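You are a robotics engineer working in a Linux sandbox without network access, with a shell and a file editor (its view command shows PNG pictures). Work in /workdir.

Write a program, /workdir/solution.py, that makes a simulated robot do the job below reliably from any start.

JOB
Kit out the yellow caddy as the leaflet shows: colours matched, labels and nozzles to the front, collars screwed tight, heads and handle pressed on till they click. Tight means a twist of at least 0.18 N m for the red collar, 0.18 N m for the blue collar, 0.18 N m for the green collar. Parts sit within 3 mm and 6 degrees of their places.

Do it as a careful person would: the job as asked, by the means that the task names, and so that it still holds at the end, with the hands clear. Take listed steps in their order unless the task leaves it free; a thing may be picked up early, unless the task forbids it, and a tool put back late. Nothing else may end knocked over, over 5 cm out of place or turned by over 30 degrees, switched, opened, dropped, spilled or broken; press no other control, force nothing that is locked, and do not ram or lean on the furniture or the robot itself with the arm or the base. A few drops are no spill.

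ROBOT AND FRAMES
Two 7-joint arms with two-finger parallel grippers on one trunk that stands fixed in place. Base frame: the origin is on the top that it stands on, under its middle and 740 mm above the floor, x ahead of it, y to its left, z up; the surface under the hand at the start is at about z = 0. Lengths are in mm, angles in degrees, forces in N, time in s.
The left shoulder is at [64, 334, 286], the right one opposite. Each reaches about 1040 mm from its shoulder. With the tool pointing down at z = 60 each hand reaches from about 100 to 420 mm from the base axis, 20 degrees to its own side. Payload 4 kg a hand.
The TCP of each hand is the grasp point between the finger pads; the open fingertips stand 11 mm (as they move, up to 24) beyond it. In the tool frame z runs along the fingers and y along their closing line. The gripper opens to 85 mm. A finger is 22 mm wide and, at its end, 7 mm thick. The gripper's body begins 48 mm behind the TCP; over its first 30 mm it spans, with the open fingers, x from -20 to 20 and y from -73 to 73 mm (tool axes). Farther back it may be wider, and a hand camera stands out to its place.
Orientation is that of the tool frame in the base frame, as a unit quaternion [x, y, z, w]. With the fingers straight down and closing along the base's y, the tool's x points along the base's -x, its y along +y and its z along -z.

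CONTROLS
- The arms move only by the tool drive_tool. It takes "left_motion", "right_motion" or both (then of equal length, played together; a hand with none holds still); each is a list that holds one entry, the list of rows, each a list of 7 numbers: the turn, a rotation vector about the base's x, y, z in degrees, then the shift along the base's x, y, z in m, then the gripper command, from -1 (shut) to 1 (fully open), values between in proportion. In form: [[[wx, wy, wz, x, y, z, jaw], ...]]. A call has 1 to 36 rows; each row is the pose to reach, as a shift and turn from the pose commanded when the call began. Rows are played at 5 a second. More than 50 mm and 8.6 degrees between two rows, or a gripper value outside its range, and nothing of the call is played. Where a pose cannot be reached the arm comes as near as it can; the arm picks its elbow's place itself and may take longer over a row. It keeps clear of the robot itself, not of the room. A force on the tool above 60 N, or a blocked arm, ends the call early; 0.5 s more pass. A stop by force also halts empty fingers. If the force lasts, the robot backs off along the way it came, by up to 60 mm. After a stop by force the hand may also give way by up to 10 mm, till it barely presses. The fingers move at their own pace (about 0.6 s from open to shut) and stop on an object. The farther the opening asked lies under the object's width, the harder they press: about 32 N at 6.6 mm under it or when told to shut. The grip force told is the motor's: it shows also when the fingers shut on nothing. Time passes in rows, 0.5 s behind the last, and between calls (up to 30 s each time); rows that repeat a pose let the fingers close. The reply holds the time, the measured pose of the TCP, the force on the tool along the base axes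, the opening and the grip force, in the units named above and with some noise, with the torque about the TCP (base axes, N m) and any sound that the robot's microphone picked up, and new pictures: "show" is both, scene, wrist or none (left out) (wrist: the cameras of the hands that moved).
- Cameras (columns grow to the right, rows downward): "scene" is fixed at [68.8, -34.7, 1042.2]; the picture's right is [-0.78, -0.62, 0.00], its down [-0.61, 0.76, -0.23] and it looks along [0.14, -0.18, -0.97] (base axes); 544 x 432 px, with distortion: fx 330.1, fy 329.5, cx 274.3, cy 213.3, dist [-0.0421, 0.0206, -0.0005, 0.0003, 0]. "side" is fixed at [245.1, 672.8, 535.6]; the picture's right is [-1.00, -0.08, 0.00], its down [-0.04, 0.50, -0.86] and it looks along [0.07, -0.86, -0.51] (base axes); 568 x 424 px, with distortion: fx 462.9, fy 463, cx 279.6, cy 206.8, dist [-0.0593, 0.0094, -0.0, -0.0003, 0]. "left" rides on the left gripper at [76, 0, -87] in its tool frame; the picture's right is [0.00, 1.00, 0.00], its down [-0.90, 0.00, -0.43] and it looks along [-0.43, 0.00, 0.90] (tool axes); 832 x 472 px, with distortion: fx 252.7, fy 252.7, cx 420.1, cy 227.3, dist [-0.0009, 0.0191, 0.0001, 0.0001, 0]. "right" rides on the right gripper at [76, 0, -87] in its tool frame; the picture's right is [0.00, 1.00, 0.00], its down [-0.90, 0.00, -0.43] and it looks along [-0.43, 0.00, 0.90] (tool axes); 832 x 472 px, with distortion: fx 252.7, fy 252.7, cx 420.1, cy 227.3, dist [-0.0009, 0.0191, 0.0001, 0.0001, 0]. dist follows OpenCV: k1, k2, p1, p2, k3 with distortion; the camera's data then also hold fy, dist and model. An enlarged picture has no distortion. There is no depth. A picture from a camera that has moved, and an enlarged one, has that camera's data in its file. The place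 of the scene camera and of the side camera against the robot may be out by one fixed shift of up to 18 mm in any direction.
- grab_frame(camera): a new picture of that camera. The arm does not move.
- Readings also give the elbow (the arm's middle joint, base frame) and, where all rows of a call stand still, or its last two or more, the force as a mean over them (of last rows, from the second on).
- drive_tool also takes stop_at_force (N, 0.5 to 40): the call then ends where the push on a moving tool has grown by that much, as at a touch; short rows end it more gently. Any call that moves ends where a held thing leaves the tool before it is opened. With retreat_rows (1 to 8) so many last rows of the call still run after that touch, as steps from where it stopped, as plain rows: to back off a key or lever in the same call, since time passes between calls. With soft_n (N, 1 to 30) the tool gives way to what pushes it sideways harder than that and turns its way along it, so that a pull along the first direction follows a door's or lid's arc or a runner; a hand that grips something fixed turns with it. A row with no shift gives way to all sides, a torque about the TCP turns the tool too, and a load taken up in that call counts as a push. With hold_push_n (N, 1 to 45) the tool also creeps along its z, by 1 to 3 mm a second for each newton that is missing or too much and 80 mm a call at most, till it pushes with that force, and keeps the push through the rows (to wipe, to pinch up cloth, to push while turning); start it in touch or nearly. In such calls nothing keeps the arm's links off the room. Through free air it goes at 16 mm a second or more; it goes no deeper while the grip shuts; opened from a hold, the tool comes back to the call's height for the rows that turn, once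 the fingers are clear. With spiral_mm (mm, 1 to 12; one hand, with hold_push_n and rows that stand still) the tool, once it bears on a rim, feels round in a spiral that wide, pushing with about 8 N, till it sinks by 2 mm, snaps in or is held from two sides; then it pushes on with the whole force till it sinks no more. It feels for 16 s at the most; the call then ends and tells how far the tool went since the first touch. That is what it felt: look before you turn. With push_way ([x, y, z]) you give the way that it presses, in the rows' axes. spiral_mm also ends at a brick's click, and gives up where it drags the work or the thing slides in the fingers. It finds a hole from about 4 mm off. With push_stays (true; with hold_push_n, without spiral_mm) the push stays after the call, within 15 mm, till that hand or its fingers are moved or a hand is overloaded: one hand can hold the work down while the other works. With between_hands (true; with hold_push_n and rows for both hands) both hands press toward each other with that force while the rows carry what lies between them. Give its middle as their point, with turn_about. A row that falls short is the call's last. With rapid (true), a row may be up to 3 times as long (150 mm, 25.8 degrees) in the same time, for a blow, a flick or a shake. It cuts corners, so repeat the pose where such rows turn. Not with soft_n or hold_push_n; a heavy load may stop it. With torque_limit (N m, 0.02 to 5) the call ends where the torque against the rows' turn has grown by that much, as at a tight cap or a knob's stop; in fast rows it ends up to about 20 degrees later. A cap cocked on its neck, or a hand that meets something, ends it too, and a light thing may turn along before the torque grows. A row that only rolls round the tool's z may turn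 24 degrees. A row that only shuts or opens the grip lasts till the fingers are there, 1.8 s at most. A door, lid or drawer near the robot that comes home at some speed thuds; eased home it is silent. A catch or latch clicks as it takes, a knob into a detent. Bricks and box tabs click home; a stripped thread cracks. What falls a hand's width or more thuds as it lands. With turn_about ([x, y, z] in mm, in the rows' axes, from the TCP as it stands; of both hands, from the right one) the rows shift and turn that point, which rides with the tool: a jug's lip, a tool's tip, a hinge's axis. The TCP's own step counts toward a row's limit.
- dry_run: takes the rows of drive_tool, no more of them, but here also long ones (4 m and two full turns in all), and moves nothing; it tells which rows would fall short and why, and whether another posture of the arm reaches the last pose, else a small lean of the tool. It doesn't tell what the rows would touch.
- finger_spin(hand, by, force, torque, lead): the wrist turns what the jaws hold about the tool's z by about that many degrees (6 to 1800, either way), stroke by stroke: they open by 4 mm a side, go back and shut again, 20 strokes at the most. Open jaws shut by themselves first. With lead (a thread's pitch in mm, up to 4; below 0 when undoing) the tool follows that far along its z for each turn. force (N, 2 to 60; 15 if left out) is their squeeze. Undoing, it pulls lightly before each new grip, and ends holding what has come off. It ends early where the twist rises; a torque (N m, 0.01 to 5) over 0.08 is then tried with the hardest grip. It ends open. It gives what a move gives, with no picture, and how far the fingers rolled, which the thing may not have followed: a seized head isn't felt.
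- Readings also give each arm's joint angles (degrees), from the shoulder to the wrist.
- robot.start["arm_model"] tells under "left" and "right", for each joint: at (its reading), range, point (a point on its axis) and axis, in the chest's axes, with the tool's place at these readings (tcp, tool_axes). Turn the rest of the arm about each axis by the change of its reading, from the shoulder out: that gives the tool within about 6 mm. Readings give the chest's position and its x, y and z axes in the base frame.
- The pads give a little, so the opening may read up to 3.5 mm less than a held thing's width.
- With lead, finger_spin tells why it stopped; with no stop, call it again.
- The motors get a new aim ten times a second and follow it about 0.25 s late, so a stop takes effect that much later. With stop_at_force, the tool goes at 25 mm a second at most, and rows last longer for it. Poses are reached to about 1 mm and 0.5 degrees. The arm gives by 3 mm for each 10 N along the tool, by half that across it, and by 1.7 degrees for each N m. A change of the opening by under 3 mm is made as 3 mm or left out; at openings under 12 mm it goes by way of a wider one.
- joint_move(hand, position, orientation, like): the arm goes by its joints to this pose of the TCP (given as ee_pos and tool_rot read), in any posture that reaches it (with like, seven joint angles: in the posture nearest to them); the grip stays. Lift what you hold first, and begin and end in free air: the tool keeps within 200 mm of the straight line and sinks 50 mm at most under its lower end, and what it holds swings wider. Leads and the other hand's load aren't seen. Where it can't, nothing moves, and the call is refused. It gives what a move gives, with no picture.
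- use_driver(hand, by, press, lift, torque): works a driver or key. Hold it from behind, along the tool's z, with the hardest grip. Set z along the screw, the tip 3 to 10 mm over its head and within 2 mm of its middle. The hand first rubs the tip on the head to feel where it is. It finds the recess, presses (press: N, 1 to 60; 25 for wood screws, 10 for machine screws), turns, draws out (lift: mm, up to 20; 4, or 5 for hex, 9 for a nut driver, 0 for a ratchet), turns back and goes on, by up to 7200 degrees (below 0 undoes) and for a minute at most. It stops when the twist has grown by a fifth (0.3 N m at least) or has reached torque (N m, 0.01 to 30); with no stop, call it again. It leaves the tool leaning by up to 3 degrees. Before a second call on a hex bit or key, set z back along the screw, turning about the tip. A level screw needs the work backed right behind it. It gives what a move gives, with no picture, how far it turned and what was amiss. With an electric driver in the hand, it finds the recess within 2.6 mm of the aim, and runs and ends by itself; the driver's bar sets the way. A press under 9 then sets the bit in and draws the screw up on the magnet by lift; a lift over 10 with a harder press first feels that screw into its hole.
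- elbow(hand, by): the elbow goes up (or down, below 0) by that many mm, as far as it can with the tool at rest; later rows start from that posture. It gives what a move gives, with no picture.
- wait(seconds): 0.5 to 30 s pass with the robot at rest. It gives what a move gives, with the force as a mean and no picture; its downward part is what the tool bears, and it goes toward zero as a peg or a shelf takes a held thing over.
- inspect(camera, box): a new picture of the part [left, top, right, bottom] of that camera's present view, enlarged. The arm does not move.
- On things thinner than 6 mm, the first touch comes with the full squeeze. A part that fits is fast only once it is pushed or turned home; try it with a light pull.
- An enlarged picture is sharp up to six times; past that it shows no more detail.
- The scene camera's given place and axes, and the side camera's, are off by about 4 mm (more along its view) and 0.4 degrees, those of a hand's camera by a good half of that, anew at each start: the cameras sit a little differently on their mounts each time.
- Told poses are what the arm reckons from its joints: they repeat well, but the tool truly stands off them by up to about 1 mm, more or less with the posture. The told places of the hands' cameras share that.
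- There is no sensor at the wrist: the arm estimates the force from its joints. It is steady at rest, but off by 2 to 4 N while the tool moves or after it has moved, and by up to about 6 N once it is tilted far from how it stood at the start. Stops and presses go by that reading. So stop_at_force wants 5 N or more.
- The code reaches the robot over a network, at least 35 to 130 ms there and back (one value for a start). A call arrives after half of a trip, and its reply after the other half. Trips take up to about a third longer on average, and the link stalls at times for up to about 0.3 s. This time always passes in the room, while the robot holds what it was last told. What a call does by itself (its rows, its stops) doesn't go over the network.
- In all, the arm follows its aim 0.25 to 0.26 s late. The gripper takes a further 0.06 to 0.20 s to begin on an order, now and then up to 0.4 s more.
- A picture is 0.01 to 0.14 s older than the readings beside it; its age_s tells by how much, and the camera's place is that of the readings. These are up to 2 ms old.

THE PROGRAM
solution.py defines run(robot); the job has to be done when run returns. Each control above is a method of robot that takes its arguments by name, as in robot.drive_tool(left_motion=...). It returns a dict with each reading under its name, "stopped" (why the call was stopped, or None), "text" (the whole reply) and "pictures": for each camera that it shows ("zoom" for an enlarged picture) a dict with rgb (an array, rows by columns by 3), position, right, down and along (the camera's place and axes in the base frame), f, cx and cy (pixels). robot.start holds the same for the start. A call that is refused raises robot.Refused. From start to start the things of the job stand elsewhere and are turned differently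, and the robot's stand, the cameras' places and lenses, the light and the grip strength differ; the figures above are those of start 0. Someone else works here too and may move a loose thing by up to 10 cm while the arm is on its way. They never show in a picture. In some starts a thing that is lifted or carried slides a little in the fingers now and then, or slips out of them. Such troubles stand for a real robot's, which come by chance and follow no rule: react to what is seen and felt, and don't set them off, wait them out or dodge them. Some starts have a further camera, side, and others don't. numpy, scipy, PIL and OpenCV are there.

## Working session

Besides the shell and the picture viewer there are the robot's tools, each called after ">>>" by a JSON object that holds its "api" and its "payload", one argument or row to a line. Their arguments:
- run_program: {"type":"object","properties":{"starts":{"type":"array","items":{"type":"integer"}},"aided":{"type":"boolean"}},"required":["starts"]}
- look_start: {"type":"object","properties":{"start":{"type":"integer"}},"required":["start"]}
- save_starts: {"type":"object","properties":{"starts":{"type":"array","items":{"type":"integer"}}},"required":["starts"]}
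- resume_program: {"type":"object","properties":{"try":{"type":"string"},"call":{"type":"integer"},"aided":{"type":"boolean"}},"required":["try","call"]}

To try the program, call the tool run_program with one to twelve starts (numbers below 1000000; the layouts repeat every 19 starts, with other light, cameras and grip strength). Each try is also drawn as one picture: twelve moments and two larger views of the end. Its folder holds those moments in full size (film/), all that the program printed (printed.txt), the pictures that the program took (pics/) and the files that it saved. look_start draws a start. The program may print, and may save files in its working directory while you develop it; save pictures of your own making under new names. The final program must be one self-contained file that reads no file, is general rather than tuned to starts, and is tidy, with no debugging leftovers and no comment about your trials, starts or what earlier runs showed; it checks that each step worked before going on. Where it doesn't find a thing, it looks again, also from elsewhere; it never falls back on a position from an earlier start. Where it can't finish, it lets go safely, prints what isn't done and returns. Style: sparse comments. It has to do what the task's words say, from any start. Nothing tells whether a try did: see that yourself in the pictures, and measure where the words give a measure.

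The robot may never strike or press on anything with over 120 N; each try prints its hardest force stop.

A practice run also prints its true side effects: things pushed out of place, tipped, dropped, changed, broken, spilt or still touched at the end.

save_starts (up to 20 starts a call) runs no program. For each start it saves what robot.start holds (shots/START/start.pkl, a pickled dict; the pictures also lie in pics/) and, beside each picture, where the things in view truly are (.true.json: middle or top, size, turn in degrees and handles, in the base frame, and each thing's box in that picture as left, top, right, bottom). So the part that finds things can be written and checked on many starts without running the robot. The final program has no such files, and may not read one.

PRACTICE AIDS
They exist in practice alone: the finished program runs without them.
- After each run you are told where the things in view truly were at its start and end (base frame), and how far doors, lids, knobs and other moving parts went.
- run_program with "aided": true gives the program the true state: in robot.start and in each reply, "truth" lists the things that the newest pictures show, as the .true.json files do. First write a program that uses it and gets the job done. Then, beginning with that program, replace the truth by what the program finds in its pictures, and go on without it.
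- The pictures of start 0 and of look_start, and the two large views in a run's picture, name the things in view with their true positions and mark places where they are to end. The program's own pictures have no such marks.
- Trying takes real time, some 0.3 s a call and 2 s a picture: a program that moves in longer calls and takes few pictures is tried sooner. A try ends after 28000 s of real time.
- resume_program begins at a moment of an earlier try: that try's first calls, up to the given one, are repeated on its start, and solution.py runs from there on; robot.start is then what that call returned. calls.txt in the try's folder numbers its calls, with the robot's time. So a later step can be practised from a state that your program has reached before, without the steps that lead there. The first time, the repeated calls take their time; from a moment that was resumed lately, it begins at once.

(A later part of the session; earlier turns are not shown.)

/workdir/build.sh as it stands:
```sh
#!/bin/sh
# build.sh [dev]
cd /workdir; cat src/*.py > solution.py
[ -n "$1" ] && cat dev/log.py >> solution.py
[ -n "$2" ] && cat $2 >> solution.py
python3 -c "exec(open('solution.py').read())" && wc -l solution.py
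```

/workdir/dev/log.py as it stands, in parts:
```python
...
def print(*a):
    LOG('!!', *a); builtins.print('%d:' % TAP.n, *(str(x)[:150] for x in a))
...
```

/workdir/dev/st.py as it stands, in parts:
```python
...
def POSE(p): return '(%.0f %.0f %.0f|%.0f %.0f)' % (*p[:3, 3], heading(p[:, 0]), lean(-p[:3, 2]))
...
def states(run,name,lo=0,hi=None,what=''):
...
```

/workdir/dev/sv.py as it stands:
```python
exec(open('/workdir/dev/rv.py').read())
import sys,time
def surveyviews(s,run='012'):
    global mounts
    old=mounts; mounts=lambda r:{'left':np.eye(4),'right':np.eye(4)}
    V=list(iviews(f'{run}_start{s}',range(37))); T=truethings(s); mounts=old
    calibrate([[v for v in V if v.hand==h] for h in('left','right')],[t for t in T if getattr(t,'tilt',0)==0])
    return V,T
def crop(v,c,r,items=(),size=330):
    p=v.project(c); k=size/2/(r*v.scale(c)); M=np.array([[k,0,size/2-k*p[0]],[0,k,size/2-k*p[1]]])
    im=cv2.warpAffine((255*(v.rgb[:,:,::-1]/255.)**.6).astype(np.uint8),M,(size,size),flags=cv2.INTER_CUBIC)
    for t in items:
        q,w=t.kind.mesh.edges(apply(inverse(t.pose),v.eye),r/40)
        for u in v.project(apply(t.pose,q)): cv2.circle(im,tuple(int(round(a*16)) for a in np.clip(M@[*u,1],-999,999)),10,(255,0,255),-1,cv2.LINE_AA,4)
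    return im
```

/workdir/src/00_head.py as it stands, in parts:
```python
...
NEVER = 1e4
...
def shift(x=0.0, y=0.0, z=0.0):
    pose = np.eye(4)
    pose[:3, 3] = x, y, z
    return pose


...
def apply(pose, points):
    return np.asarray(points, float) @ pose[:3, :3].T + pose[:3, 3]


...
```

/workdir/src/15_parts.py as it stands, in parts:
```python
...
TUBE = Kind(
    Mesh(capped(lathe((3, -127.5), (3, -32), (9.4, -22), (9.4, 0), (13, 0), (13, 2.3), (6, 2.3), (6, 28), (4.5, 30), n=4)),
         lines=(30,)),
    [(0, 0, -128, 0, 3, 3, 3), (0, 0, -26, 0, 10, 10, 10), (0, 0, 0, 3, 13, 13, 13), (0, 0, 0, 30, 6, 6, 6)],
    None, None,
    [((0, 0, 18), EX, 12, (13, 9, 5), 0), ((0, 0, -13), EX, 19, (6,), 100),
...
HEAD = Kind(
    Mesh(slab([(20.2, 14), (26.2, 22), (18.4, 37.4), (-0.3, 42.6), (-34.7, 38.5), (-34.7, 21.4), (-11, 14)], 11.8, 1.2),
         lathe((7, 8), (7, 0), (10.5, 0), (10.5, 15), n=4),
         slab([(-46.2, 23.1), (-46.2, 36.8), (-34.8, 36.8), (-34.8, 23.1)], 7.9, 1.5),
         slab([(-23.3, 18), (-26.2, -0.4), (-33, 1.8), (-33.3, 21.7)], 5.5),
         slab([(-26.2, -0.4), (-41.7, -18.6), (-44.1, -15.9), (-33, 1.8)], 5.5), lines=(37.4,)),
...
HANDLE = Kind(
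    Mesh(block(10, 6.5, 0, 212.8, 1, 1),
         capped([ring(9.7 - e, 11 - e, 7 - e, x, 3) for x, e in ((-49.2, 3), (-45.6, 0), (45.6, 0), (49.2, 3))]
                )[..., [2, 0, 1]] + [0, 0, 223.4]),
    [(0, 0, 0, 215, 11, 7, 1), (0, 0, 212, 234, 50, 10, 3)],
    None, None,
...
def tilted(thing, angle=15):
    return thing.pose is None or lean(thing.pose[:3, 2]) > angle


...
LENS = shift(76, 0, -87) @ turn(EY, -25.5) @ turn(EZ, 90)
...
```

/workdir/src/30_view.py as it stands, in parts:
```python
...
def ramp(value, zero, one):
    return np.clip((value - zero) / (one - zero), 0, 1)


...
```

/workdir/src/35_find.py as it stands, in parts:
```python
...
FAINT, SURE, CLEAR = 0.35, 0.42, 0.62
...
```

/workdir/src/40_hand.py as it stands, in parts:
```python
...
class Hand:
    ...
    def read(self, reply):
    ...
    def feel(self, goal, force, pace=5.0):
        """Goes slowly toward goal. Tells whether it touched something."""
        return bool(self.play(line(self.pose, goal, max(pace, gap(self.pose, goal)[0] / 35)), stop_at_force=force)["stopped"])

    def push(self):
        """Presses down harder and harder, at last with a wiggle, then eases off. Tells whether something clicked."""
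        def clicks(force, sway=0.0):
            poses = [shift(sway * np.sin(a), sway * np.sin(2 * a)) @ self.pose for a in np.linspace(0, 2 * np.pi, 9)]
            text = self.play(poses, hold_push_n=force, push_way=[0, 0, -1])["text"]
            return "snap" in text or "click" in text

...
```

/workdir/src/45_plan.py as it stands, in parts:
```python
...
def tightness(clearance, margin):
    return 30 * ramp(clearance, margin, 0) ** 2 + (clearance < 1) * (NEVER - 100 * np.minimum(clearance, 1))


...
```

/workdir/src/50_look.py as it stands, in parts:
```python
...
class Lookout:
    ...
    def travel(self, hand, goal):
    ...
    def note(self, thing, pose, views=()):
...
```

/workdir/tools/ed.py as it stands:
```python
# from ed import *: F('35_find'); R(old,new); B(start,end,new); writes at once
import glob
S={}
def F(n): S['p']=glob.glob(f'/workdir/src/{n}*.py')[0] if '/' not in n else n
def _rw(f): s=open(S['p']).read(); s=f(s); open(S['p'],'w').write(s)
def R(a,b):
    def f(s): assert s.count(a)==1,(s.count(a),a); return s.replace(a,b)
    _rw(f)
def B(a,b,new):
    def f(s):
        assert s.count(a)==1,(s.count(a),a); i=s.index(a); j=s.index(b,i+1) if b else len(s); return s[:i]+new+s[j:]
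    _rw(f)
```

```bash
cd /workdir; export OMP_NUM_THREADS=1 OPENBLAS_NUM_THREADS=1; cat > /tmp/t1.py <<'E'
exec(open('/workdir/dev/st.py').read())
ims=[]
for run in ('025_start62','025_start61','025_start64'):
  for job,a,n in states(run,'check_hold',1,9999,'handle'):
    h,v,tw=a
    foot=apply(h.held.pose,[0,0,20])
    ims.append(np.vstack([crop(v,foot,60,size=380),crop(tw,apply(tw.tool@h.hold,[0,0,20]),60,size=380)]))
    print(run,n,POSE(h.pose))
cv2.imwrite('/tmp/a.png',np.hstack(ims[:4]))
E
python3 /tmp/t1.py
```

```text
025_start62 690 (194 174 316|90 0)
025_start62 700 (194 176 327|90 4)
025_start61 689 (348 132 318|89 0)
025_start64 659 (269 59 316|93 0)
```

View /tmp/a.png

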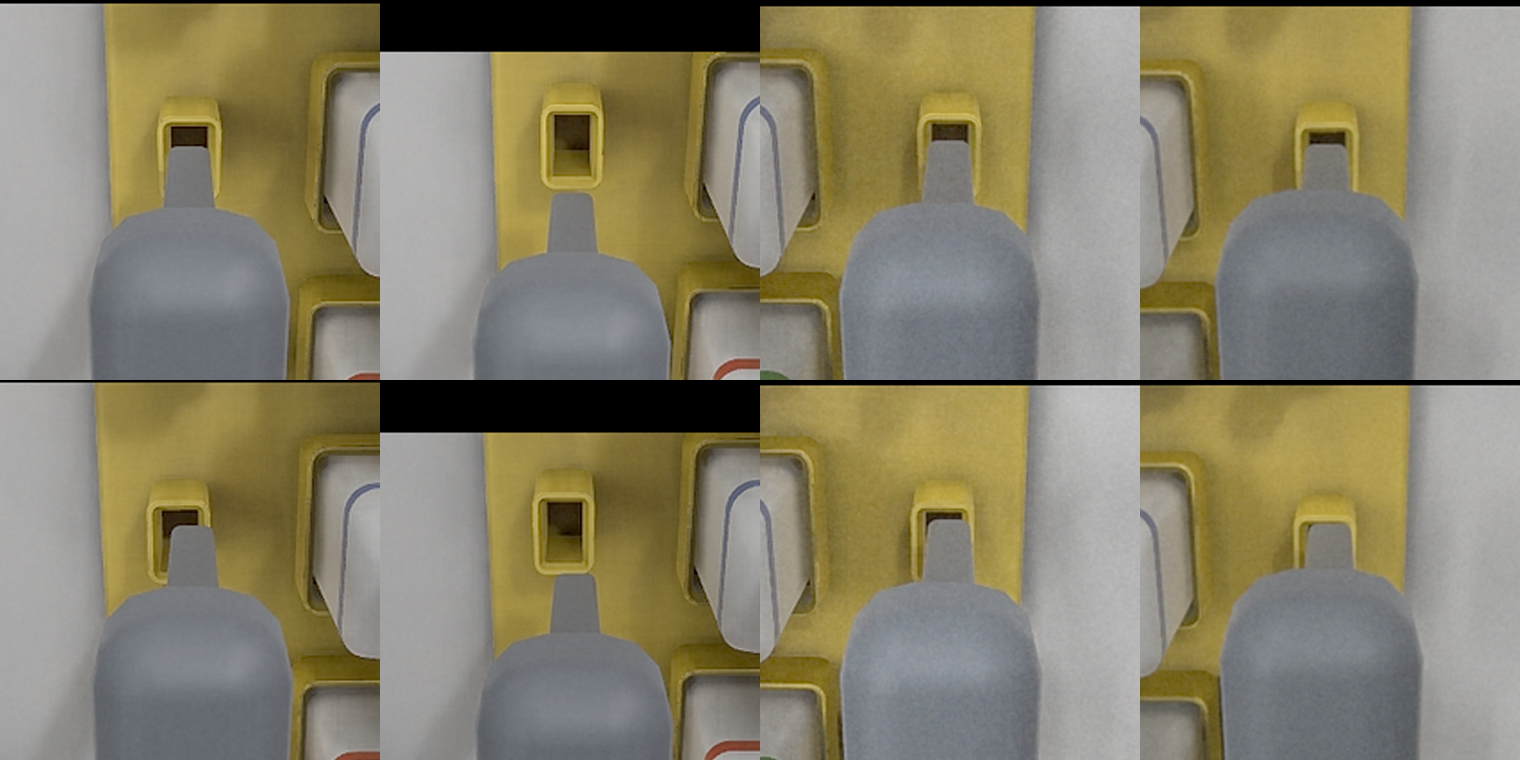

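```bash
cd /workdir; cat tools/sups.py | head -20; python3 tools/sups.py runs/019* runs/023* runs/024* runs/025* 2>&1 | head -40
```

```text
# sups.py RUNS : lowest supports per function and kind
import sys,re,collections,numpy as np
D=collections.defaultdict(list)
for run in sys.argv[1:]:
    for l in open(run+'/log.txt'):
        w=l.split(); m=re.search(r'(bottle|tube|collar|head|brush|pumice|handle|caddy|tray).*sup (\S+)',l)
        if m and w[2] in('inspect','confirm','check_hold','spot') and 'lost' not in l and 'False' not in l: D[w[2],m[1]].append((float(m[2]),run.split('start')[-1]+':'+w[0]))
for k in sorted(D):
    v=sorted(D[k]); print(*k,len(v),'med %.2f'%np.median([x[0] for x in v]),*['%.2f@%s'%x for x in v[:3]])
check_hold bottle 75 med 0.87 0.68@46:123 0.68@46:153 0.69@46:190
check_hold brush 18 med 0.80 0.76@40:382 0.76@60:4245 0.76@60:896
check_hold collar 57 med 0.84 0.53@52:234 0.57@39:254 0.61@55:296
check_hold handle 23 med 0.64 0.55@62:700 0.59@55:646 0.60@62:690
check_hold head 79 med 0.70 0.49@55:1472 0.51@55:1488 0.54@60:764
check_hold pumice 21 med 0.80 0.75@60:854 0.76@40:405 0.76@55:1959
check_hold tube 62 med 0.60 0.40@56:2933 0.43@55:1204 0.44@60:584
confirm bottle 162 med 0.76 0.59@63:195 0.61@56:167 0.61@66:249
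confirm brush 18 med 0.81 0.73@55:1922 0.73@55:574 0.76@62:604
confirm caddy 660 med 0.74 0.46@39:409 0.48@39:123 0.51@39:533
confirm collar 122 med 0.85 0.36@63:442 0.38@60:694 0.41@60:684
confirm handle 18 med 0.74 0.47@44:452 0.53@52:463 0.60@39:509
confirm head 103 med 0.85 0.65@55:1576 0.67@55:1678 0.72@55:1460
confirm pumice 20 med 0.77 0.70@62:653 0.71@55:1947 0.71@55:597
confirm tube 151 med 0.65 0.41@57:358 0.41@60:3782 0.43@59:837
inspect bottle 134 med 0.76 0.60@58:178 0.64@39:123 0.65@58:178
inspect brush 18 med 0.81 0.76@55:1942 0.76@55:592 0.76@60:905
inspect collar 82 med 0.87 0.80@54:238 0.81@58:370 0.83@40:283
inspect handle 34 med 0.77 0.40@62:728 0.68@55:2015 0.68@55:672
inspect head 120 med 0.77 0.63@39:409 0.63@39:409 0.63@39:409
inspect pumice 18 med 0.76 0.67@40:414 0.69@61:670 0.74@55:618
inspect tube 63 med 0.56 0.43@62:304 0.46@62:280 0.47@62:278
spot bottle 69 med 0.63 0.50@54:36 0.53@40:36 0.54@40:36
spot brush 27 med 0.68 0.57@63:37 0.58@54:36 0.65@44:37
spot caddy 22 med 0.57 0.46@40:36 0.51@44:37 0.52@46:37
spot collar 156 med 0.65 0.45@57:2353 0.45@59:1757 0.45@60:518
spot handle 37 med 0.66 0.42@62:752 0.49@62:877 0.52@62:1222
spot head 170 med 0.71 0.47@57:1266 0.55@60:3560 0.57@54:36
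spot pumice 31 med 0.66 0.51@59:37 0.52@54:36 0.61@57:36
spot tray 23 med 0.56 0.50@55:36 0.50@63:37 0.51@55:36
spot tube 358 med 0.61 0.43@56:4578 0.44@59:1239 0.46@60:1971
```

```bash
cd /workdir; export OMP_NUM_THREADS=1 OPENBLAS_NUM_THREADS=1; cp -r src /tmp/src_025; PYTHONPATH=tools python3 - <<'E'
from ed import *
F('55')
R("""            self.travel(hand, shift(z=5) @ over @ shift(4, 4))
""","""            self.travel(hand, shift(z=5) @ over @ shift(4, 18 if thing.kind is HANDLE else 4))
""")
R("""            hand.feel(shift(z=-4) @ tool, 7)
            thing.fast = hand.push() or hand.pose[2, 3] < tool[2, 3] + 2
""","""            if hand.feel(shift(z=-8) @ tool, 7):
                thing.fast = hand.push() or hand.pose[2, 3] < tool[2, 3] + 2
""")
R("""        if score >= FAINT:
            self.note(thing, match.pose, views)
        return score >= FAINT
""","""        seen = score >= (FAINT if thing.kind is TUBE else 1.15 * SURE)
        if seen:
            self.note(thing, match.pose, views)
        return seen
""")
F('40')
R("""        clicked = clicks(25) or clicks(35) or clicks(45) or clicks(45, 1.5)
""","""        floor = self.pose[2, 3] - 25
        clicked = any(clicks(*effort) for effort in ((25,), (35,), (45,), (45, 1.5)) if self.pose[2, 3] > floor)
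""")
F('45')
R("""            for spare, extra in ((16, 0), (8, 25)):
""","""            # From straight above, the handle's bar hides its foot.
            blind = 25 * (kind is HANDLE) * ramp(np.linalg.norm((poses @ LENS)[:, :2, 3], axis=1), 95, 76)
            for spare, extra in ((16, 0), (8, 25)):
""")
R("""                found += [(pose, width, opening, cost + extra + 12 * rank + tightness(room, 3.5))
                          for pose, room in zip(poses, clearance) if room >= 1]
""","""                costs = cost + extra + 12 * rank + blind + tightness(clearance, 3.5)
                found += [(pose, width, opening, total) for pose, total in zip(poses, costs) if total < NEVER]
""")
E
./build.sh dev; cat dev/fake.py | head -70
```

```text
1958 solution.py
# kinematic fake robot with perfect perception.  fake.py full S...   |   fake.py drop word seed0 seed1
exec(open('/workdir/dev/pl.py').read()); exec(open('/workdir/dev/kin2.py').read())
import builtins,os
V=os.environ.get('V')
class Fake:
    class Refused(Exception): pass
    def __init__(s,job,rng=None):
        s.job,s.rng,s.n,s.notes,s.drop=job,rng,0,[],None; job.robot=s; s.q={}; s.sag=0; s.ymin=0; s.q3=0; s.el=0; s.takes=[]
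        for h in job.hands: h.robot=s; s.q[h]=h.joints.copy(); h.width=85.
        s.true={t:t.pose for t in job.bench.things}; s.w={h:85. for h in job.hands}
    def reply(s,h,stopped=None):
        T,_,e=fk(h.linkage,s.q[h]); s.n+=1; k=h.side+'_'
        return {k+'ee_pos':T[:3,3],k+'tool_rot':Rotation.from_matrix(T[:3,:3]).as_quat(),k+'width':s.w[h],k+'joint angles':s.q[h],k+'elbow':e,'stopped':stopped,'text':'snap'}
    def drive_tool(s,**kw):
        h=s.job.left if 'left_motion' in kw else s.job.right; rows=kw[h.side+'_motion'][0]; P=fk(h.linkage,s.q[h])[0]; last=P; assert len(rows)<=36
        for r in rows:
            G=nudged(P,np.r_[np.array(r[3:6])*1000,r[:3]]); d,a=gap(last,G); last=G
            if d>50 or a>8.6: s.notes.append('REFUSED'); raise s.Refused('step')
        for r in rows:
            G=nudged(P,np.r_[np.array(r[3:6])*1000,r[:3]]); s.q[h]=reach(h.linkage,s.q[h],G); T,_,e=fk(h.linkage,s.q[h])
            sag=np.linalg.norm(h.linkage.elbows(h.linkage.joints(T[None]))-e); s.sag=max(s.sag,sag); s.ymin=min(s.ymin,e[1]); s.q3=max(s.q3,abs(s.q[h][2]))
            if V=='2': builtins.print('     ',POSE(T),s.q[h].round(),round(sag))
            if max(gap(T,G))>6: s.notes.append('short '+h.side+POSE(G)+str(s.q[h].round())); break
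        s.w[h]=(rows[-1][6]+1)/2*85
        if s.w[h]==0 and s.want: s.w[h]=s.want
        if V and len(rows)>2: builtins.print('   ',h.side,POSE(T),s.q[h].round(),round(sag))
        return s.reply(h)
    def elbow(s,hand,by): h=getattr(s.job,hand); s.q[h]=lift_elbow(h.linkage,s.q[h],by); s.el+=1; V and builtins.print('    elbow',s.q[h].round()); return s.reply(h)
    def joint_move(s,hand,like,position,orientation):
        h=getattr(s.job,hand); G=shift(*position); G[:3,:3]=Rotation.from_quat(orientation).as_matrix(); s.q[h]=reach(h.linkage,np.clip(like,h.linkage.low,h.linkage.high),G); return s.reply(h)
    def finger_spin(s,hand,**kw): return s.reply(getattr(s.job,hand),'torque asked')
def print(*a): FK.notes.append(' '.join(map(str,a)).replace('Setback: ','')); V and builtins.print('!!',*a)
Hand.enlarge=lambda s,*a:None
def _seen(s,t,*a): s.note(t,s.robot.true[t]); s.read_label(t,[]); return True
Job.spot=Job.confirm=_seen; Job.make_sure=lambda *a:True; Job.glance=Job.check_hold=lambda s,*a:False
def _ins(s,t,v): t.pose=s.robot.true[t]=shift(z=0 if t.fast else LOOSE[t.kind])@s.goal(t); return True
Job.inspect=_ins
def _lab(s,b,v):
    if b.kind is BOTTLE and not tilted(b): b.label_votes=np.array([1.,0,0,0])
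Job.read_label=_lab
_feel=Hand.feel
Hand.feel=lambda s,g,*a:_feel(s,shift(z=7*bool(s.held))@g,*a)
_lg=Job.let_go
def lg(s,h,*a):
    if h.held: s.robot.true[h.held]=h.held.pose
    return _lg(s,h,*a)
Job.let_go=lg
_tr=Bench.transfer
def tr(s,t,*a):
    if any('no room' in n for n in FK.notes): raise Trouble('no room')
    r=_tr(s,t,*a); FK.want=grasps(t.kind)[1][r[1]]
    FK.__dict__.setdefault('brief',[]).append('%s%.0f%s%s'%(r[0].side[0],lean(-r[2][:3,2]),'S'*int(s.screened(t,r[2][None])[0]),'>'*(r[3] is not None)))
    x='%s%s w%.0f'%(r[0].side[0],POSE(r[2]),FK.want)+('' if r[3] is None else ' >(%.0f %.0f %.0f|%.0f)'%(*r[3][:3,3],lean(r[3][:3,2]))); FK.takes.append(x); V and builtins.print(t.name,x); return r
Bench.transfer=tr
def scatter(job,t,rng):
    a,b=t.middle[:2],job.goal(t)[:2,3]; u=rng.random()
    for k in range(5000):
        rests=t.kind.rests[(0 if t.kind is COLLAR else 1):3]; rest=rests[rng.integers(len(rests))]; p=a+u*(b-a)+rng.normal(size=2)*(25+k/4)
        pose=upright(*p,0,rng.random()*360)@shift(*-apply(rest,t.kind.mesh.middle)[:2])@rest
        if any((np.abs(apply(inverse(o.pose),[*p,0]))<o.kind.mesh.high)[:2].all() for o in(job.caddy,job.rack)): pose=shift(z=8)@pose
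        hull=apply(pose,np.vstack([t.kind.hull,t.kind.tinted[:,:3]]))
        if hull[:,0].max()<480 and hull[:,0].min()>75 and hull[:,1].min()>job.bench.ground[:,1].min()-30 and np.hypot(hull[:,0]-60,abs(hull[:,1])-330).min()>50 and all(distances(apply(inverse(o.pose),hull),o.kind.solids).min()>-.3 for o in job.bench.others(t)): return pose
def dropcase(word,seed):
    rng=np.random.default_rng(seed); s=seed%19; names=[t.name for t in world(s)[0].parts if word in t.name]
    job,t=world(s,names[rng.integers(len(names))]); t.pose=scatter(job,t,rng); park(job); return job,t
WALL=[-700,-500,-700,-700,-500,-450,-600,-550,-600,-500,-600,-500,-450,-600,-600,-700,-700,-550,-650]
def summary(s): return 'n%d el%d sag%.0f wall%.0f q3 %.0f'%(FK.n,FK.el,FK.sag,FK.ymin-74-WALL[s%19],FK.q3)
if len(sys.argv)>1 and sys.argv[1]=='full':
    for s in map(int,sys.argv[2:]):
        job,_=world(s); FK=Fake(job); job.survey=lambda:0; t0=time.time(); job.work()
```

```bash
cd /workdir; export OMP_NUM_THREADS=1 OPENBLAS_NUM_THREADS=1; PYTHONPATH=tools python3 - <<'E'
from ed import *
F('45')
R("""                found += [(pose, width, opening, total) for pose, total in zip(poses, costs) if total < NEVER]
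""","""                found += [(poses[k], width, opening, costs[k]) for k in np.nonzero(clearance >= 1)[0]]
""")
F('55')
R("if tilted(thing, 1) and not thing.aboard:","if tilted(thing, 5 if thing.kind is HEAD else 1) and not thing.aboard:")
E
./build.sh dev; time (seq 0 18 | xargs -P2 -n2 python3 dev/fake.py full | sort -n | cut -c1-220)
```

```text
1958 solution.py
0 61s n643 el19 sag92 wall240 q3 42 [] [] l0 r0 r0 r0 r0 r0 r15 r22 l23 l0 l0 l0 l0 l0 l0 r4 l19 r13> r45 l0 l8 r23 r8
1 49s n504 el7 sag89 wall77 q3 39 [] [] r0 r0 l0 l32> r0 r0 r0 r0 r8 l0 r0 r0 r4 r4 l4 l8 l22 r15
2 34s n530 el6 sag70 wall185 q3 42 [] [] l0 l0 r0 r0 r0 r0 l0 l0 r23 l0 l0 r4 r4 r4 l0 l8 r8
3 39s n562 el8 sag71 wall200 q3 46 [] [] l0 l0 r15 r0 r0 r0 l0 l15 r22 l0 l0 l0 l0 l4 r4 l30 l0 r8 l0 r8
4 29s n464 el7 sag73 wall90 q3 45 [] [] l0 l0 l8 r0 r0 r0 l0 l0 l0 r4 l4 l4 l0 r22 r0
5 28s n446 el4 sag88 wall46 q3 45 [] [] l8 r15 l15 r0 r0 r8 r0 l0 l0 r4 r4 r4 l0 r23 r0
6 32s n416 el8 sag80 wall179 q3 40 [] [] l0 l15 l8 l0 l8 r0 l0 l0 l8 l0 l0 l4 l4 l4 l8 r8 r8
7 28s n473 el4 sag77 wall130 q3 46 [] [] r0 r0 r15 r0 r0 r0 l0 l8 l0 r0 r4 l4 r4 l23 l38 r8
8 30s n390 el5 sag71 wall192 q3 53 [] [] l0 l15 r0 r0 r0 r8 l0 l0 l0 l4 l4 l19 r8 r0 r8
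9 29s n502 el11 sag105 wall96 q3 46 [] [] l0 l0 l23 r0 l0 l0 l0 l0 l8 r0 r4 l4 l4 l8 l15 l15
10 28s n427 el4 sag76 wall173 q3 40 [] [] l0 l0 r0 r0 r0 r0 l0 l0 l0 l4 l4 l11 r8 l15 r8
11 28s n466 el6 sag75 wall86 q3 41 [] [] r0 l0 l8 r0 r0 l8 l0 l0 l0 r4 r4 l4 l22 l8 r8
12 32s n534 el9 sag99 wall46 q3 43 [] [] l8 l22 l53 r0 r15 l0 l0 l8 l0 r0 r4 l4 l4 l0 l15 l15
13 32s n497 el11 sag83 wall161 q3 47 [] [] l0 l0 r8 r0 r0 r0 l0 l0 l8 l0 l0 l4 l4 l4 r0 l38 r8
14 32s n433 el9 sag93 wall175 q3 49 [] [] l0 r0 l8 r0 r0 r8 l0 l0 l15 l0 l0 l4 l4 l11 l8 r0 r8
15 49s n562 el9 sag102 wall216 q3 42 [] [] l0 l0 l0 r0 r0 r0 l0 l8 r15 l0 l0 l0 l0 r4 r4 r12> l60 l0 l0 r0 r8
16 50s n607 el17 sag117 wall187 q3 44 [] [] l0 l0 r8 r0 r0 r0 l0 r15 l8 l0 l0 r0 r0 r4 r4 r7> r52 r0 r8 r15 r8
17 29s n459 el5 sag95 wall146 q3 41 [] [] l0 l0 l23 r0 l8 l15 l0 l0 l8 r0 r0 r4 l4 l4 r0 r8 r8
18 32s n460 el6 sag78 wall228 q3 42 [] [] l0 l0 r0 r0 r0 r0 l0 l0 l15 l0 l0 l4 l4 r4 l8 r15 r8
real	5m42.705s
user	10m54.683s
sys	0m16.529s
```

>>> {"api": "run_program", "payload": {
  "starts": [62,67,68,69,70,71],
  "aided": true
}}

```text
start 62: the program ran to its end; ended at 1132 s after 718 calls; force stops 0; side effects: none; picture: runs/026_start62/film.png
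truly, at the start (base frame, mm): cleaning caddy middle [236.0, 173.0, 29.0], turned 90.0 degrees; red-banded sprayer bottle middle [412.0, 503.0, 70.0], turned 39.0 degrees; dip tube middle [377.0, -63.0, 88.0], turned -84.0 degrees; blue-banded sprayer bottle middle [33.0, 175.0, 70.0], turned -33.0 degrees; dip tube middle [384.0, -126.0, 88.0], turned -84.0 degrees; green-banded sprayer bottle middle [389.0, 297.0, 70.0], turned 158.0 degrees; dip tube middle [391.0, -190.0, 88.0], turned -84.0 degrees; scrubbing brush middle [290.0, 455.0, 59.0], turned 170.0 degrees; pumice block middle [223.0, 417.0, 38.0], turned -105.0 degrees; red collar middle [237.0, -143.0, 19.0], turned -84.0 degrees; red trigger head middle [316.0, -198.0, 46.0], turned -84.0 degrees; blue collar middle [244.0, -207.0, 19.0], turned -84.0 degrees; blue trigger head middle [302.0, -71.0, 46.0], turned -84.0 degrees; green collar middle [226.0, -61.0, 19.0], turned 176.0 degrees; green trigger head middle [309.0, -135.0, 46.0], turned -84.0 degrees; caddy handle middle [450.0, -149.0, 125.0], turned -84.0 degrees
truly, at the end (base frame, mm): cleaning caddy middle [236.0, 173.0, 29.0], turned 90.0 degrees; red-banded sprayer bottle middle [274.0, 81.0, 82.0], turned 89.0 degrees; dip tube middle [276.0, 174.0, 103.0], turned -50.0 degrees; blue-banded sprayer bottle middle [275.0, 174.0, 82.0], turned 89.0 degrees; dip tube middle [274.0, 265.0, 103.0], turned -45.0 degrees; green-banded sprayer bottle middle [275.0, 266.0, 82.0], turned 89.0 degrees; dip tube middle [274.0, 82.0, 103.0], turned -33.0 degrees; scrubbing brush middle [194.0, 82.0, 71.0], turned 102.0 degrees; pumice block middle [195.0, 266.0, 50.0], turned -91.0 degrees; red collar middle [274.0, 81.0, 146.0], turned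 -28.0 degrees; red trigger head middle [284.0, 82.0, 169.0], turned 90.0 degrees; blue collar middle [275.0, 174.0, 146.0], turned -8.0 degrees; blue trigger head middle [285.0, 174.0, 169.0], turned 89.0 degrees; green collar middle [275.0, 266.0, 146.0], turned 140.0 degrees; green trigger head middle [285.0, 265.0, 170.0], turned 90.0 degrees; caddy handle middle [194.0, 174.0, 129.0], turned -90.0 degrees
718: The caddy is kitted out.

start 67: the program ran to its end; ended at 1117 s after 665 calls; force stops 0; side effects: none; picture: runs/026_start67/film.png
truly, at the start (base frame, mm): cleaning caddy middle [321.0, 28.0, 29.0], turned -92.0 degrees; red-banded sprayer bottle middle [321.0, 232.0, 70.0], turned 59.0 degrees; dip tube middle [363.0, -234.0, 88.0], turned -106.0 degrees; blue-banded sprayer bottle middle [415.0, 218.0, 70.0], turned -178.0 degrees; dip tube middle [346.0, -295.0, 88.0], turned -106.0 degrees; green-banded sprayer bottle middle [211.0, 247.0, 70.0], turned 109.0 degrees; dip tube middle [328.0, -357.0, 88.0], turned -106.0 degrees; scrubbing brush middle [406.0, 446.0, 59.0], turned 33.0 degrees; pumice block middle [148.0, 59.0, 38.0], turned -9.0 degrees; red collar middle [204.0, -254.0, 19.0], turned -106.0 degrees; red trigger head middle [255.0, -336.0, 46.0], turned -106.0 degrees; blue collar middle [186.0, -316.0, 19.0], turned -106.0 degrees; blue trigger head middle [291.0, -213.0, 46.0], turned -106.0 degrees; green collar middle [221.0, -193.0, 19.0], turned -106.0 degrees; green trigger head middle [273.0, -274.0, 46.0], turned -106.0 degrees; caddy handle middle [398.0, -342.0, 125.0], turned -106.0 degrees
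truly, at the end (base frame, mm): cleaning caddy middle [322.0, 28.0, 29.0], turned -93.0 degrees; red-banded sprayer bottle middle [287.0, 122.0, 82.0], turned -94.0 degrees; dip tube middle [288.0, 122.0, 103.0], turned -45.0 degrees; blue-banded sprayer bottle middle [284.0, 29.0, 82.0], turned -93.0 degrees; dip tube middle [282.0, -61.0, 103.0], turned -61.0 degrees; green-banded sprayer bottle middle [281.0, -62.0, 82.0], turned -93.0 degrees; dip tube middle [285.0, 30.0, 103.0], turned -50.0 degrees; scrubbing brush middle [369.0, 119.0, 71.0], turned 37.0 degrees; pumice block middle [360.0, -64.0, 50.0], turned -92.0 degrees; red collar middle [287.0, 122.0, 146.0], turned -148.0 degrees; red trigger head middle [278.0, 122.0, 170.0], turned -92.0 degrees; blue collar middle [284.0, 29.0, 146.0], turned -55.0 degrees; blue trigger head middle [274.0, 30.0, 170.0], turned -92.0 degrees; green collar middle [281.0, -62.0, 146.0], turned -103.0 degrees; green trigger head middle [271.0, -61.0, 170.0], turned -92.0 degrees; caddy handle middle [364.0, 27.0, 129.0], turned -93.0 degrees
665: The caddy is kitted out.

start 68: the program ran to its end; ended at 1137 s after 698 calls; force stops 0; side effects: none; picture: runs/026_start68/film.png
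truly, at the start (base frame, mm): cleaning caddy middle [305.0, 111.0, 29.0], turned -83.0 degrees; red-banded sprayer bottle middle [499.0, 492.0, 70.0], turned -126.0 degrees; dip tube middle [370.0, -117.0, 88.0], turned -98.0 degrees; blue-banded sprayer bottle middle [446.0, 312.0, 70.0], turned -102.0 degrees; dip tube middle [361.0, -181.0, 88.0], turned -98.0 degrees; green-banded sprayer bottle middle [451.0, 70.0, 70.0], turned -108.0 degrees; dip tube middle [352.0, -244.0, 88.0], turned -98.0 degrees; scrubbing brush middle [255.0, 426.0, 59.0], turned 112.0 degrees; pumice block middle [281.0, 325.0, 38.0], turned 5.0 degrees; red collar middle [215.0, -159.0, 19.0], turned -98.0 degrees; red trigger head middle [277.0, -233.0, 46.0], turned -98.0 degrees; blue collar middle [205.0, -222.0, 19.0], turned -98.0 degrees; blue trigger head middle [296.0, -106.0, 46.0], turned -98.0 degrees; green collar middle [224.0, -96.0, 19.0], turned -98.0 degrees; green trigger head middle [286.0, -169.0, 46.0], turned -98.0 degrees; caddy handle middle [419.0, -219.0, 125.0], turned -98.0 degrees
truly, at the end (base frame, mm): cleaning caddy middle [305.0, 111.0, 29.0], turned -83.0 degrees; red-banded sprayer bottle middle [255.0, 197.0, 82.0], turned -83.0 degrees; dip tube middle [277.0, 14.0, 103.0], turned -69.0 degrees; blue-banded sprayer bottle middle [266.0, 106.0, 82.0], turned -83.0 degrees; dip tube middle [267.0, 107.0, 103.0], turned -55.0 degrees; green-banded sprayer bottle middle [277.0, 15.0, 82.0], turned -83.0 degrees; dip tube middle [256.0, 197.0, 103.0], turned -44.0 degrees; scrubbing brush middle [335.0, 207.0, 71.0], turned 63.0 degrees; pumice block middle [357.0, 25.0, 50.0], turned -83.0 degrees; red collar middle [255.0, 197.0, 146.0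], turned -120.0 degrees; red trigger head middle [245.0, 196.0, 170.0], turned -83.0 degrees; blue collar middle [266.0, 106.0, 146.0], turned -110.0 degrees; blue trigger head middle [256.0, 106.0, 170.0], turned -83.0 degrees; green collar middle [277.0, 15.0, 146.0], turned -38.0 degrees; green trigger head middle [267.0, 13.0, 170.0], turned -82.0 degrees; caddy handle middle [346.0, 116.0, 129.0], turned 97.0 degrees
698: The caddy is kitted out.

start 69: the program ran to its end; ended at 1071 s after 775 calls; force stops 0; side effects: none; picture: runs/026_start69/film.png
truly, at the start (base frame, mm): cleaning caddy middle [293.0, 158.0, 29.0], turned -86.0 degrees; red-banded sprayer bottle middle [119.0, 435.0, 70.0], turned -73.0 degrees; dip tube middle [311.0, -97.0, 88.0], turned -104.0 degrees; blue-banded sprayer bottle middle [82.0, 202.0, 70.0], turned -176.0 degrees; dip tube middle [296.0, -159.0, 88.0], turned -104.0 degrees; green-banded sprayer bottle middle [303.0, 361.0, 70.0], turned 116.0 degrees; dip tube middle [280.0, -221.0, 88.0], turned -104.0 degrees; scrubbing brush middle [419.0, 280.0, 59.0], turned -65.0 degrees; pumice block middle [389.0, 417.0, 38.0], turned -54.0 degrees; red collar middle [152.0, -123.0, 19.0], turned -104.0 degrees; red trigger head middle [207.0, -203.0, 46.0], turned -104.0 degrees; blue collar middle [137.0, -185.0, 19.0], turned -104.0 degrees; blue trigger head middle [238.0, -79.0, 46.0], turned -104.0 degrees; green collar middle [168.0, -61.0, 19.0], turned -104.0 degrees; green trigger head middle [222.0, -141.0, 46.0], turned -104.0 degrees; caddy handle middle [350.0, -203.0, 125.0], turned -104.0 degrees
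truly, at the end (base frame, mm): cleaning caddy middle [293.0, 158.0, 29.0], turned -86.0 degrees; red-banded sprayer bottle middle [119.0, 435.0, 70.0], turned -73.0 degrees; dip tube middle [311.0, -97.0, 88.0], turned -104.0 degrees; blue-banded sprayer bottle middle [255.0, 156.0, 82.0], turned -86.0 degrees; dip tube middle [296.0, -159.0, 88.0], turned -104.0 degrees; green-banded sprayer bottle middle [260.0, 65.0, 82.0], turned -86.0 degrees; dip tube middle [280.0, -221.0, 88.0], turned -104.0 degrees; scrubbing brush middle [419.0, 280.0, 59.0], turned -65.0 degrees; pumice block middle [389.0, 417.0, 38.0], turned -54.0 degrees; red collar middle [152.0, -123.0, 19.0], turned -104.0 degrees; red trigger head middle [207.0, -203.0, 46.0], turned -104.0 degrees; blue collar middle [137.0, -185.0, 19.0], turned -104.0 degrees; blue trigger head middle [238.0, -79.0, 46.0], turned -104.0 degrees; green collar middle [168.0, -61.0, 19.0], turned -104.0 degrees; green trigger head middle [222.0, -141.0, 46.0], turned -104.0 degrees; caddy handle middle [350.0, -203.0, 125.0], turned -104.0 degrees
173: Setback: the red bottle is no longer where it was
239: Setback: the red bottle is no longer where it was
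302: Setback: the red bottle is no longer where it was
367: Setback: the red bottle is no longer where it was
430: Setback: the red bottle is no longer where it was
495: Setback: the red bottle is no longer where it was
563: Setback: the red bottle is no longer where it was
628: Setback: the red bottle is no longer where it was
696: Setback: the red bottle is no longer where it was
764: Setback: the red bottle is no longer where it was
775: Not done: red bottle, red dip tube, blue dip tube, green dip tube, red collar, blue collar, green collar, red head, blue head, green head, brush, pumi

start 70: the program ran to its end; ended at 1214 s after 778 calls; force stops 0; side effects: none; picture: runs/026_start70/film.png
truly, at the start (base frame, mm): cleaning caddy middle [251.0, 11.0, 29.0], turned -90.0 degrees; red-banded sprayer bottle middle [134.0, 195.0, 70.0], turned -94.0 degrees; dip tube middle [363.0, -222.0, 88.0], turned -105.0 degrees; blue-banded sprayer bottle middle [456.0, 294.0, 70.0], turned 85.0 degrees; dip tube middle [346.0, -283.0, 88.0], turned -105.0 degrees; green-banded sprayer bottle middle [402.0, 10.0, 70.0], turned 147.0 degrees; dip tube middle [329.0, -345.0, 88.0], turned -105.0 degrees; scrubbing brush middle [222.0, 233.0, 59.0], turned 52.0 degrees; pumice block middle [223.0, 323.0, 38.0], turned -179.0 degrees; red collar middle [203.0, -244.0, 19.0], turned -105.0 degrees; red trigger head middle [256.0, -325.0, 46.0], turned -105.0 degrees; blue collar middle [179.0, -323.0, 19.0], turned -110.0 degrees; blue trigger head middle [290.0, -201.0, 46.0], turned -105.0 degrees; green collar middle [220.0, -182.0, 19.0], turned -105.0 degrees; green trigger head middle [273.0, -263.0, 46.0], turned -105.0 degrees; caddy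 handle middle [399.0, -329.0, 125.0], turned -105.0 degrees
truly, at the end (base frame, mm): cleaning caddy middle [251.0, 11.0, 29.0], turned -90.0 degrees; red-banded sprayer bottle middle [212.0, 102.0, 82.0], turned -90.0 degrees; dip tube middle [213.0, 101.0, 103.0], turned -73.0 degrees; blue-banded sprayer bottle middle [213.0, 10.0, 82.0], turned -91.0 degrees; dip tube middle [213.0, 11.0, 103.0], turned -54.0 degrees; green-banded sprayer bottle middle [213.0, -82.0, 82.0], turned -91.0 degrees; dip tube middle [213.0, -82.0, 103.0], turned -32.0 degrees; scrubbing brush middle [292.0, 102.0, 71.0], turned 75.0 degrees; pumice block middle [294.0, -81.0, 50.0], turned -90.0 degrees; red collar middle [212.0, 102.0, 147.0], turned -20.0 degrees; red trigger head middle [202.0, 101.0, 171.0], turned -89.0 degrees; blue collar middle [213.0, 10.0, 146.0], turned -169.0 degrees; blue trigger head middle [203.0, 11.0, 170.0], turned -89.0 degrees; green collar middle [213.0, -82.0, 146.0], turned -68.0 degrees; green trigger head middle [203.0, -82.0, 169.0], turned -90.0 degrees; caddy handle middle [293.0, 11.0, 129.0], turned -90.0 degrees
778: The caddy is kitted out.

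start 71: the program ran to its end; ended at 1052 s after 616 calls; force stops 0; side effects: none; picture: runs/026_start71/film.png
truly, at the start (base frame, mm): cleaning caddy middle [305.0, 20.0, 29.0], turned -90.0 degrees; red-banded sprayer bottle middle [444.0, 14.0, 70.0], turned 68.0 degrees; dip tube middle [344.0, -246.0, 88.0], turned -105.0 degrees; blue-banded sprayer bottle middle [413.0, 414.0, 70.0], turned 62.0 degrees; dip tube middle [327.0, -308.0, 88.0], turned -105.0 degrees; green-banded sprayer bottle middle [137.0, 50.0, 70.0], turned -165.0 degrees; dip tube middle [310.0, -370.0, 88.0], turned -105.0 degrees; scrubbing brush middle [199.0, 256.0, 59.0], turned 51.0 degrees; pumice block middle [348.0, 237.0, 38.0], turned 4.0 degrees; red collar middle [185.0, -269.0, 19.0], turned -105.0 degrees; red trigger head middle [237.0, -350.0, 46.0], turned -105.0 degrees; blue collar middle [156.0, -332.0, 19.0], turned -46.0 degrees; blue trigger head middle [271.0, -226.0, 46.0], turned -105.0 degrees; green collar middle [202.0, -207.0, 19.0], turned -105.0 degrees; green trigger head middle [254.0, -288.0, 46.0], turned -105.0 degrees; caddy handle middle [380.0, -354.0, 125.0], turned -105.0 degrees
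truly, at the end (base frame, mm): cleaning caddy middle [305.0, 20.0, 29.0], turned -90.0 degrees; red-banded sprayer bottle middle [266.0, 112.0, 82.0], turned -90.0 degrees; dip tube middle [265.0, 112.0, 103.0], turned -53.0 degrees; blue-banded sprayer bottle middle [268.0, 20.0, 82.0], turned -91.0 degrees; dip tube middle [267.0, 20.0, 103.0], turned -105.0 degrees; green-banded sprayer bottle middle [268.0, -72.0, 82.0], turned -91.0 degrees; dip tube middle [267.0, -71.0, 103.0], turned -98.0 degrees; scrubbing brush middle [347.0, 113.0, 71.0], turned -12.0 degrees; pumice block middle [348.0, -72.0, 50.0], turned 90.0 degrees; red collar middle [266.0, 112.0, 146.0], turned -134.0 degrees; red trigger head middle [256.0, 112.0, 169.0], turned -90.0 degrees; blue collar middle [268.0, 20.0, 146.0], turned -91.0 degrees; blue trigger head middle [258.0, 21.0, 169.0], turned -91.0 degrees; green collar middle [268.0, -72.0, 146.0], turned -117.0 degrees; green trigger head middle [258.0, -71.0, 169.0], turned -90.0 degrees; caddy handle middle [347.0, 20.0, 129.0], turned -90.0 degrees
616: The caddy is kitted out.
```

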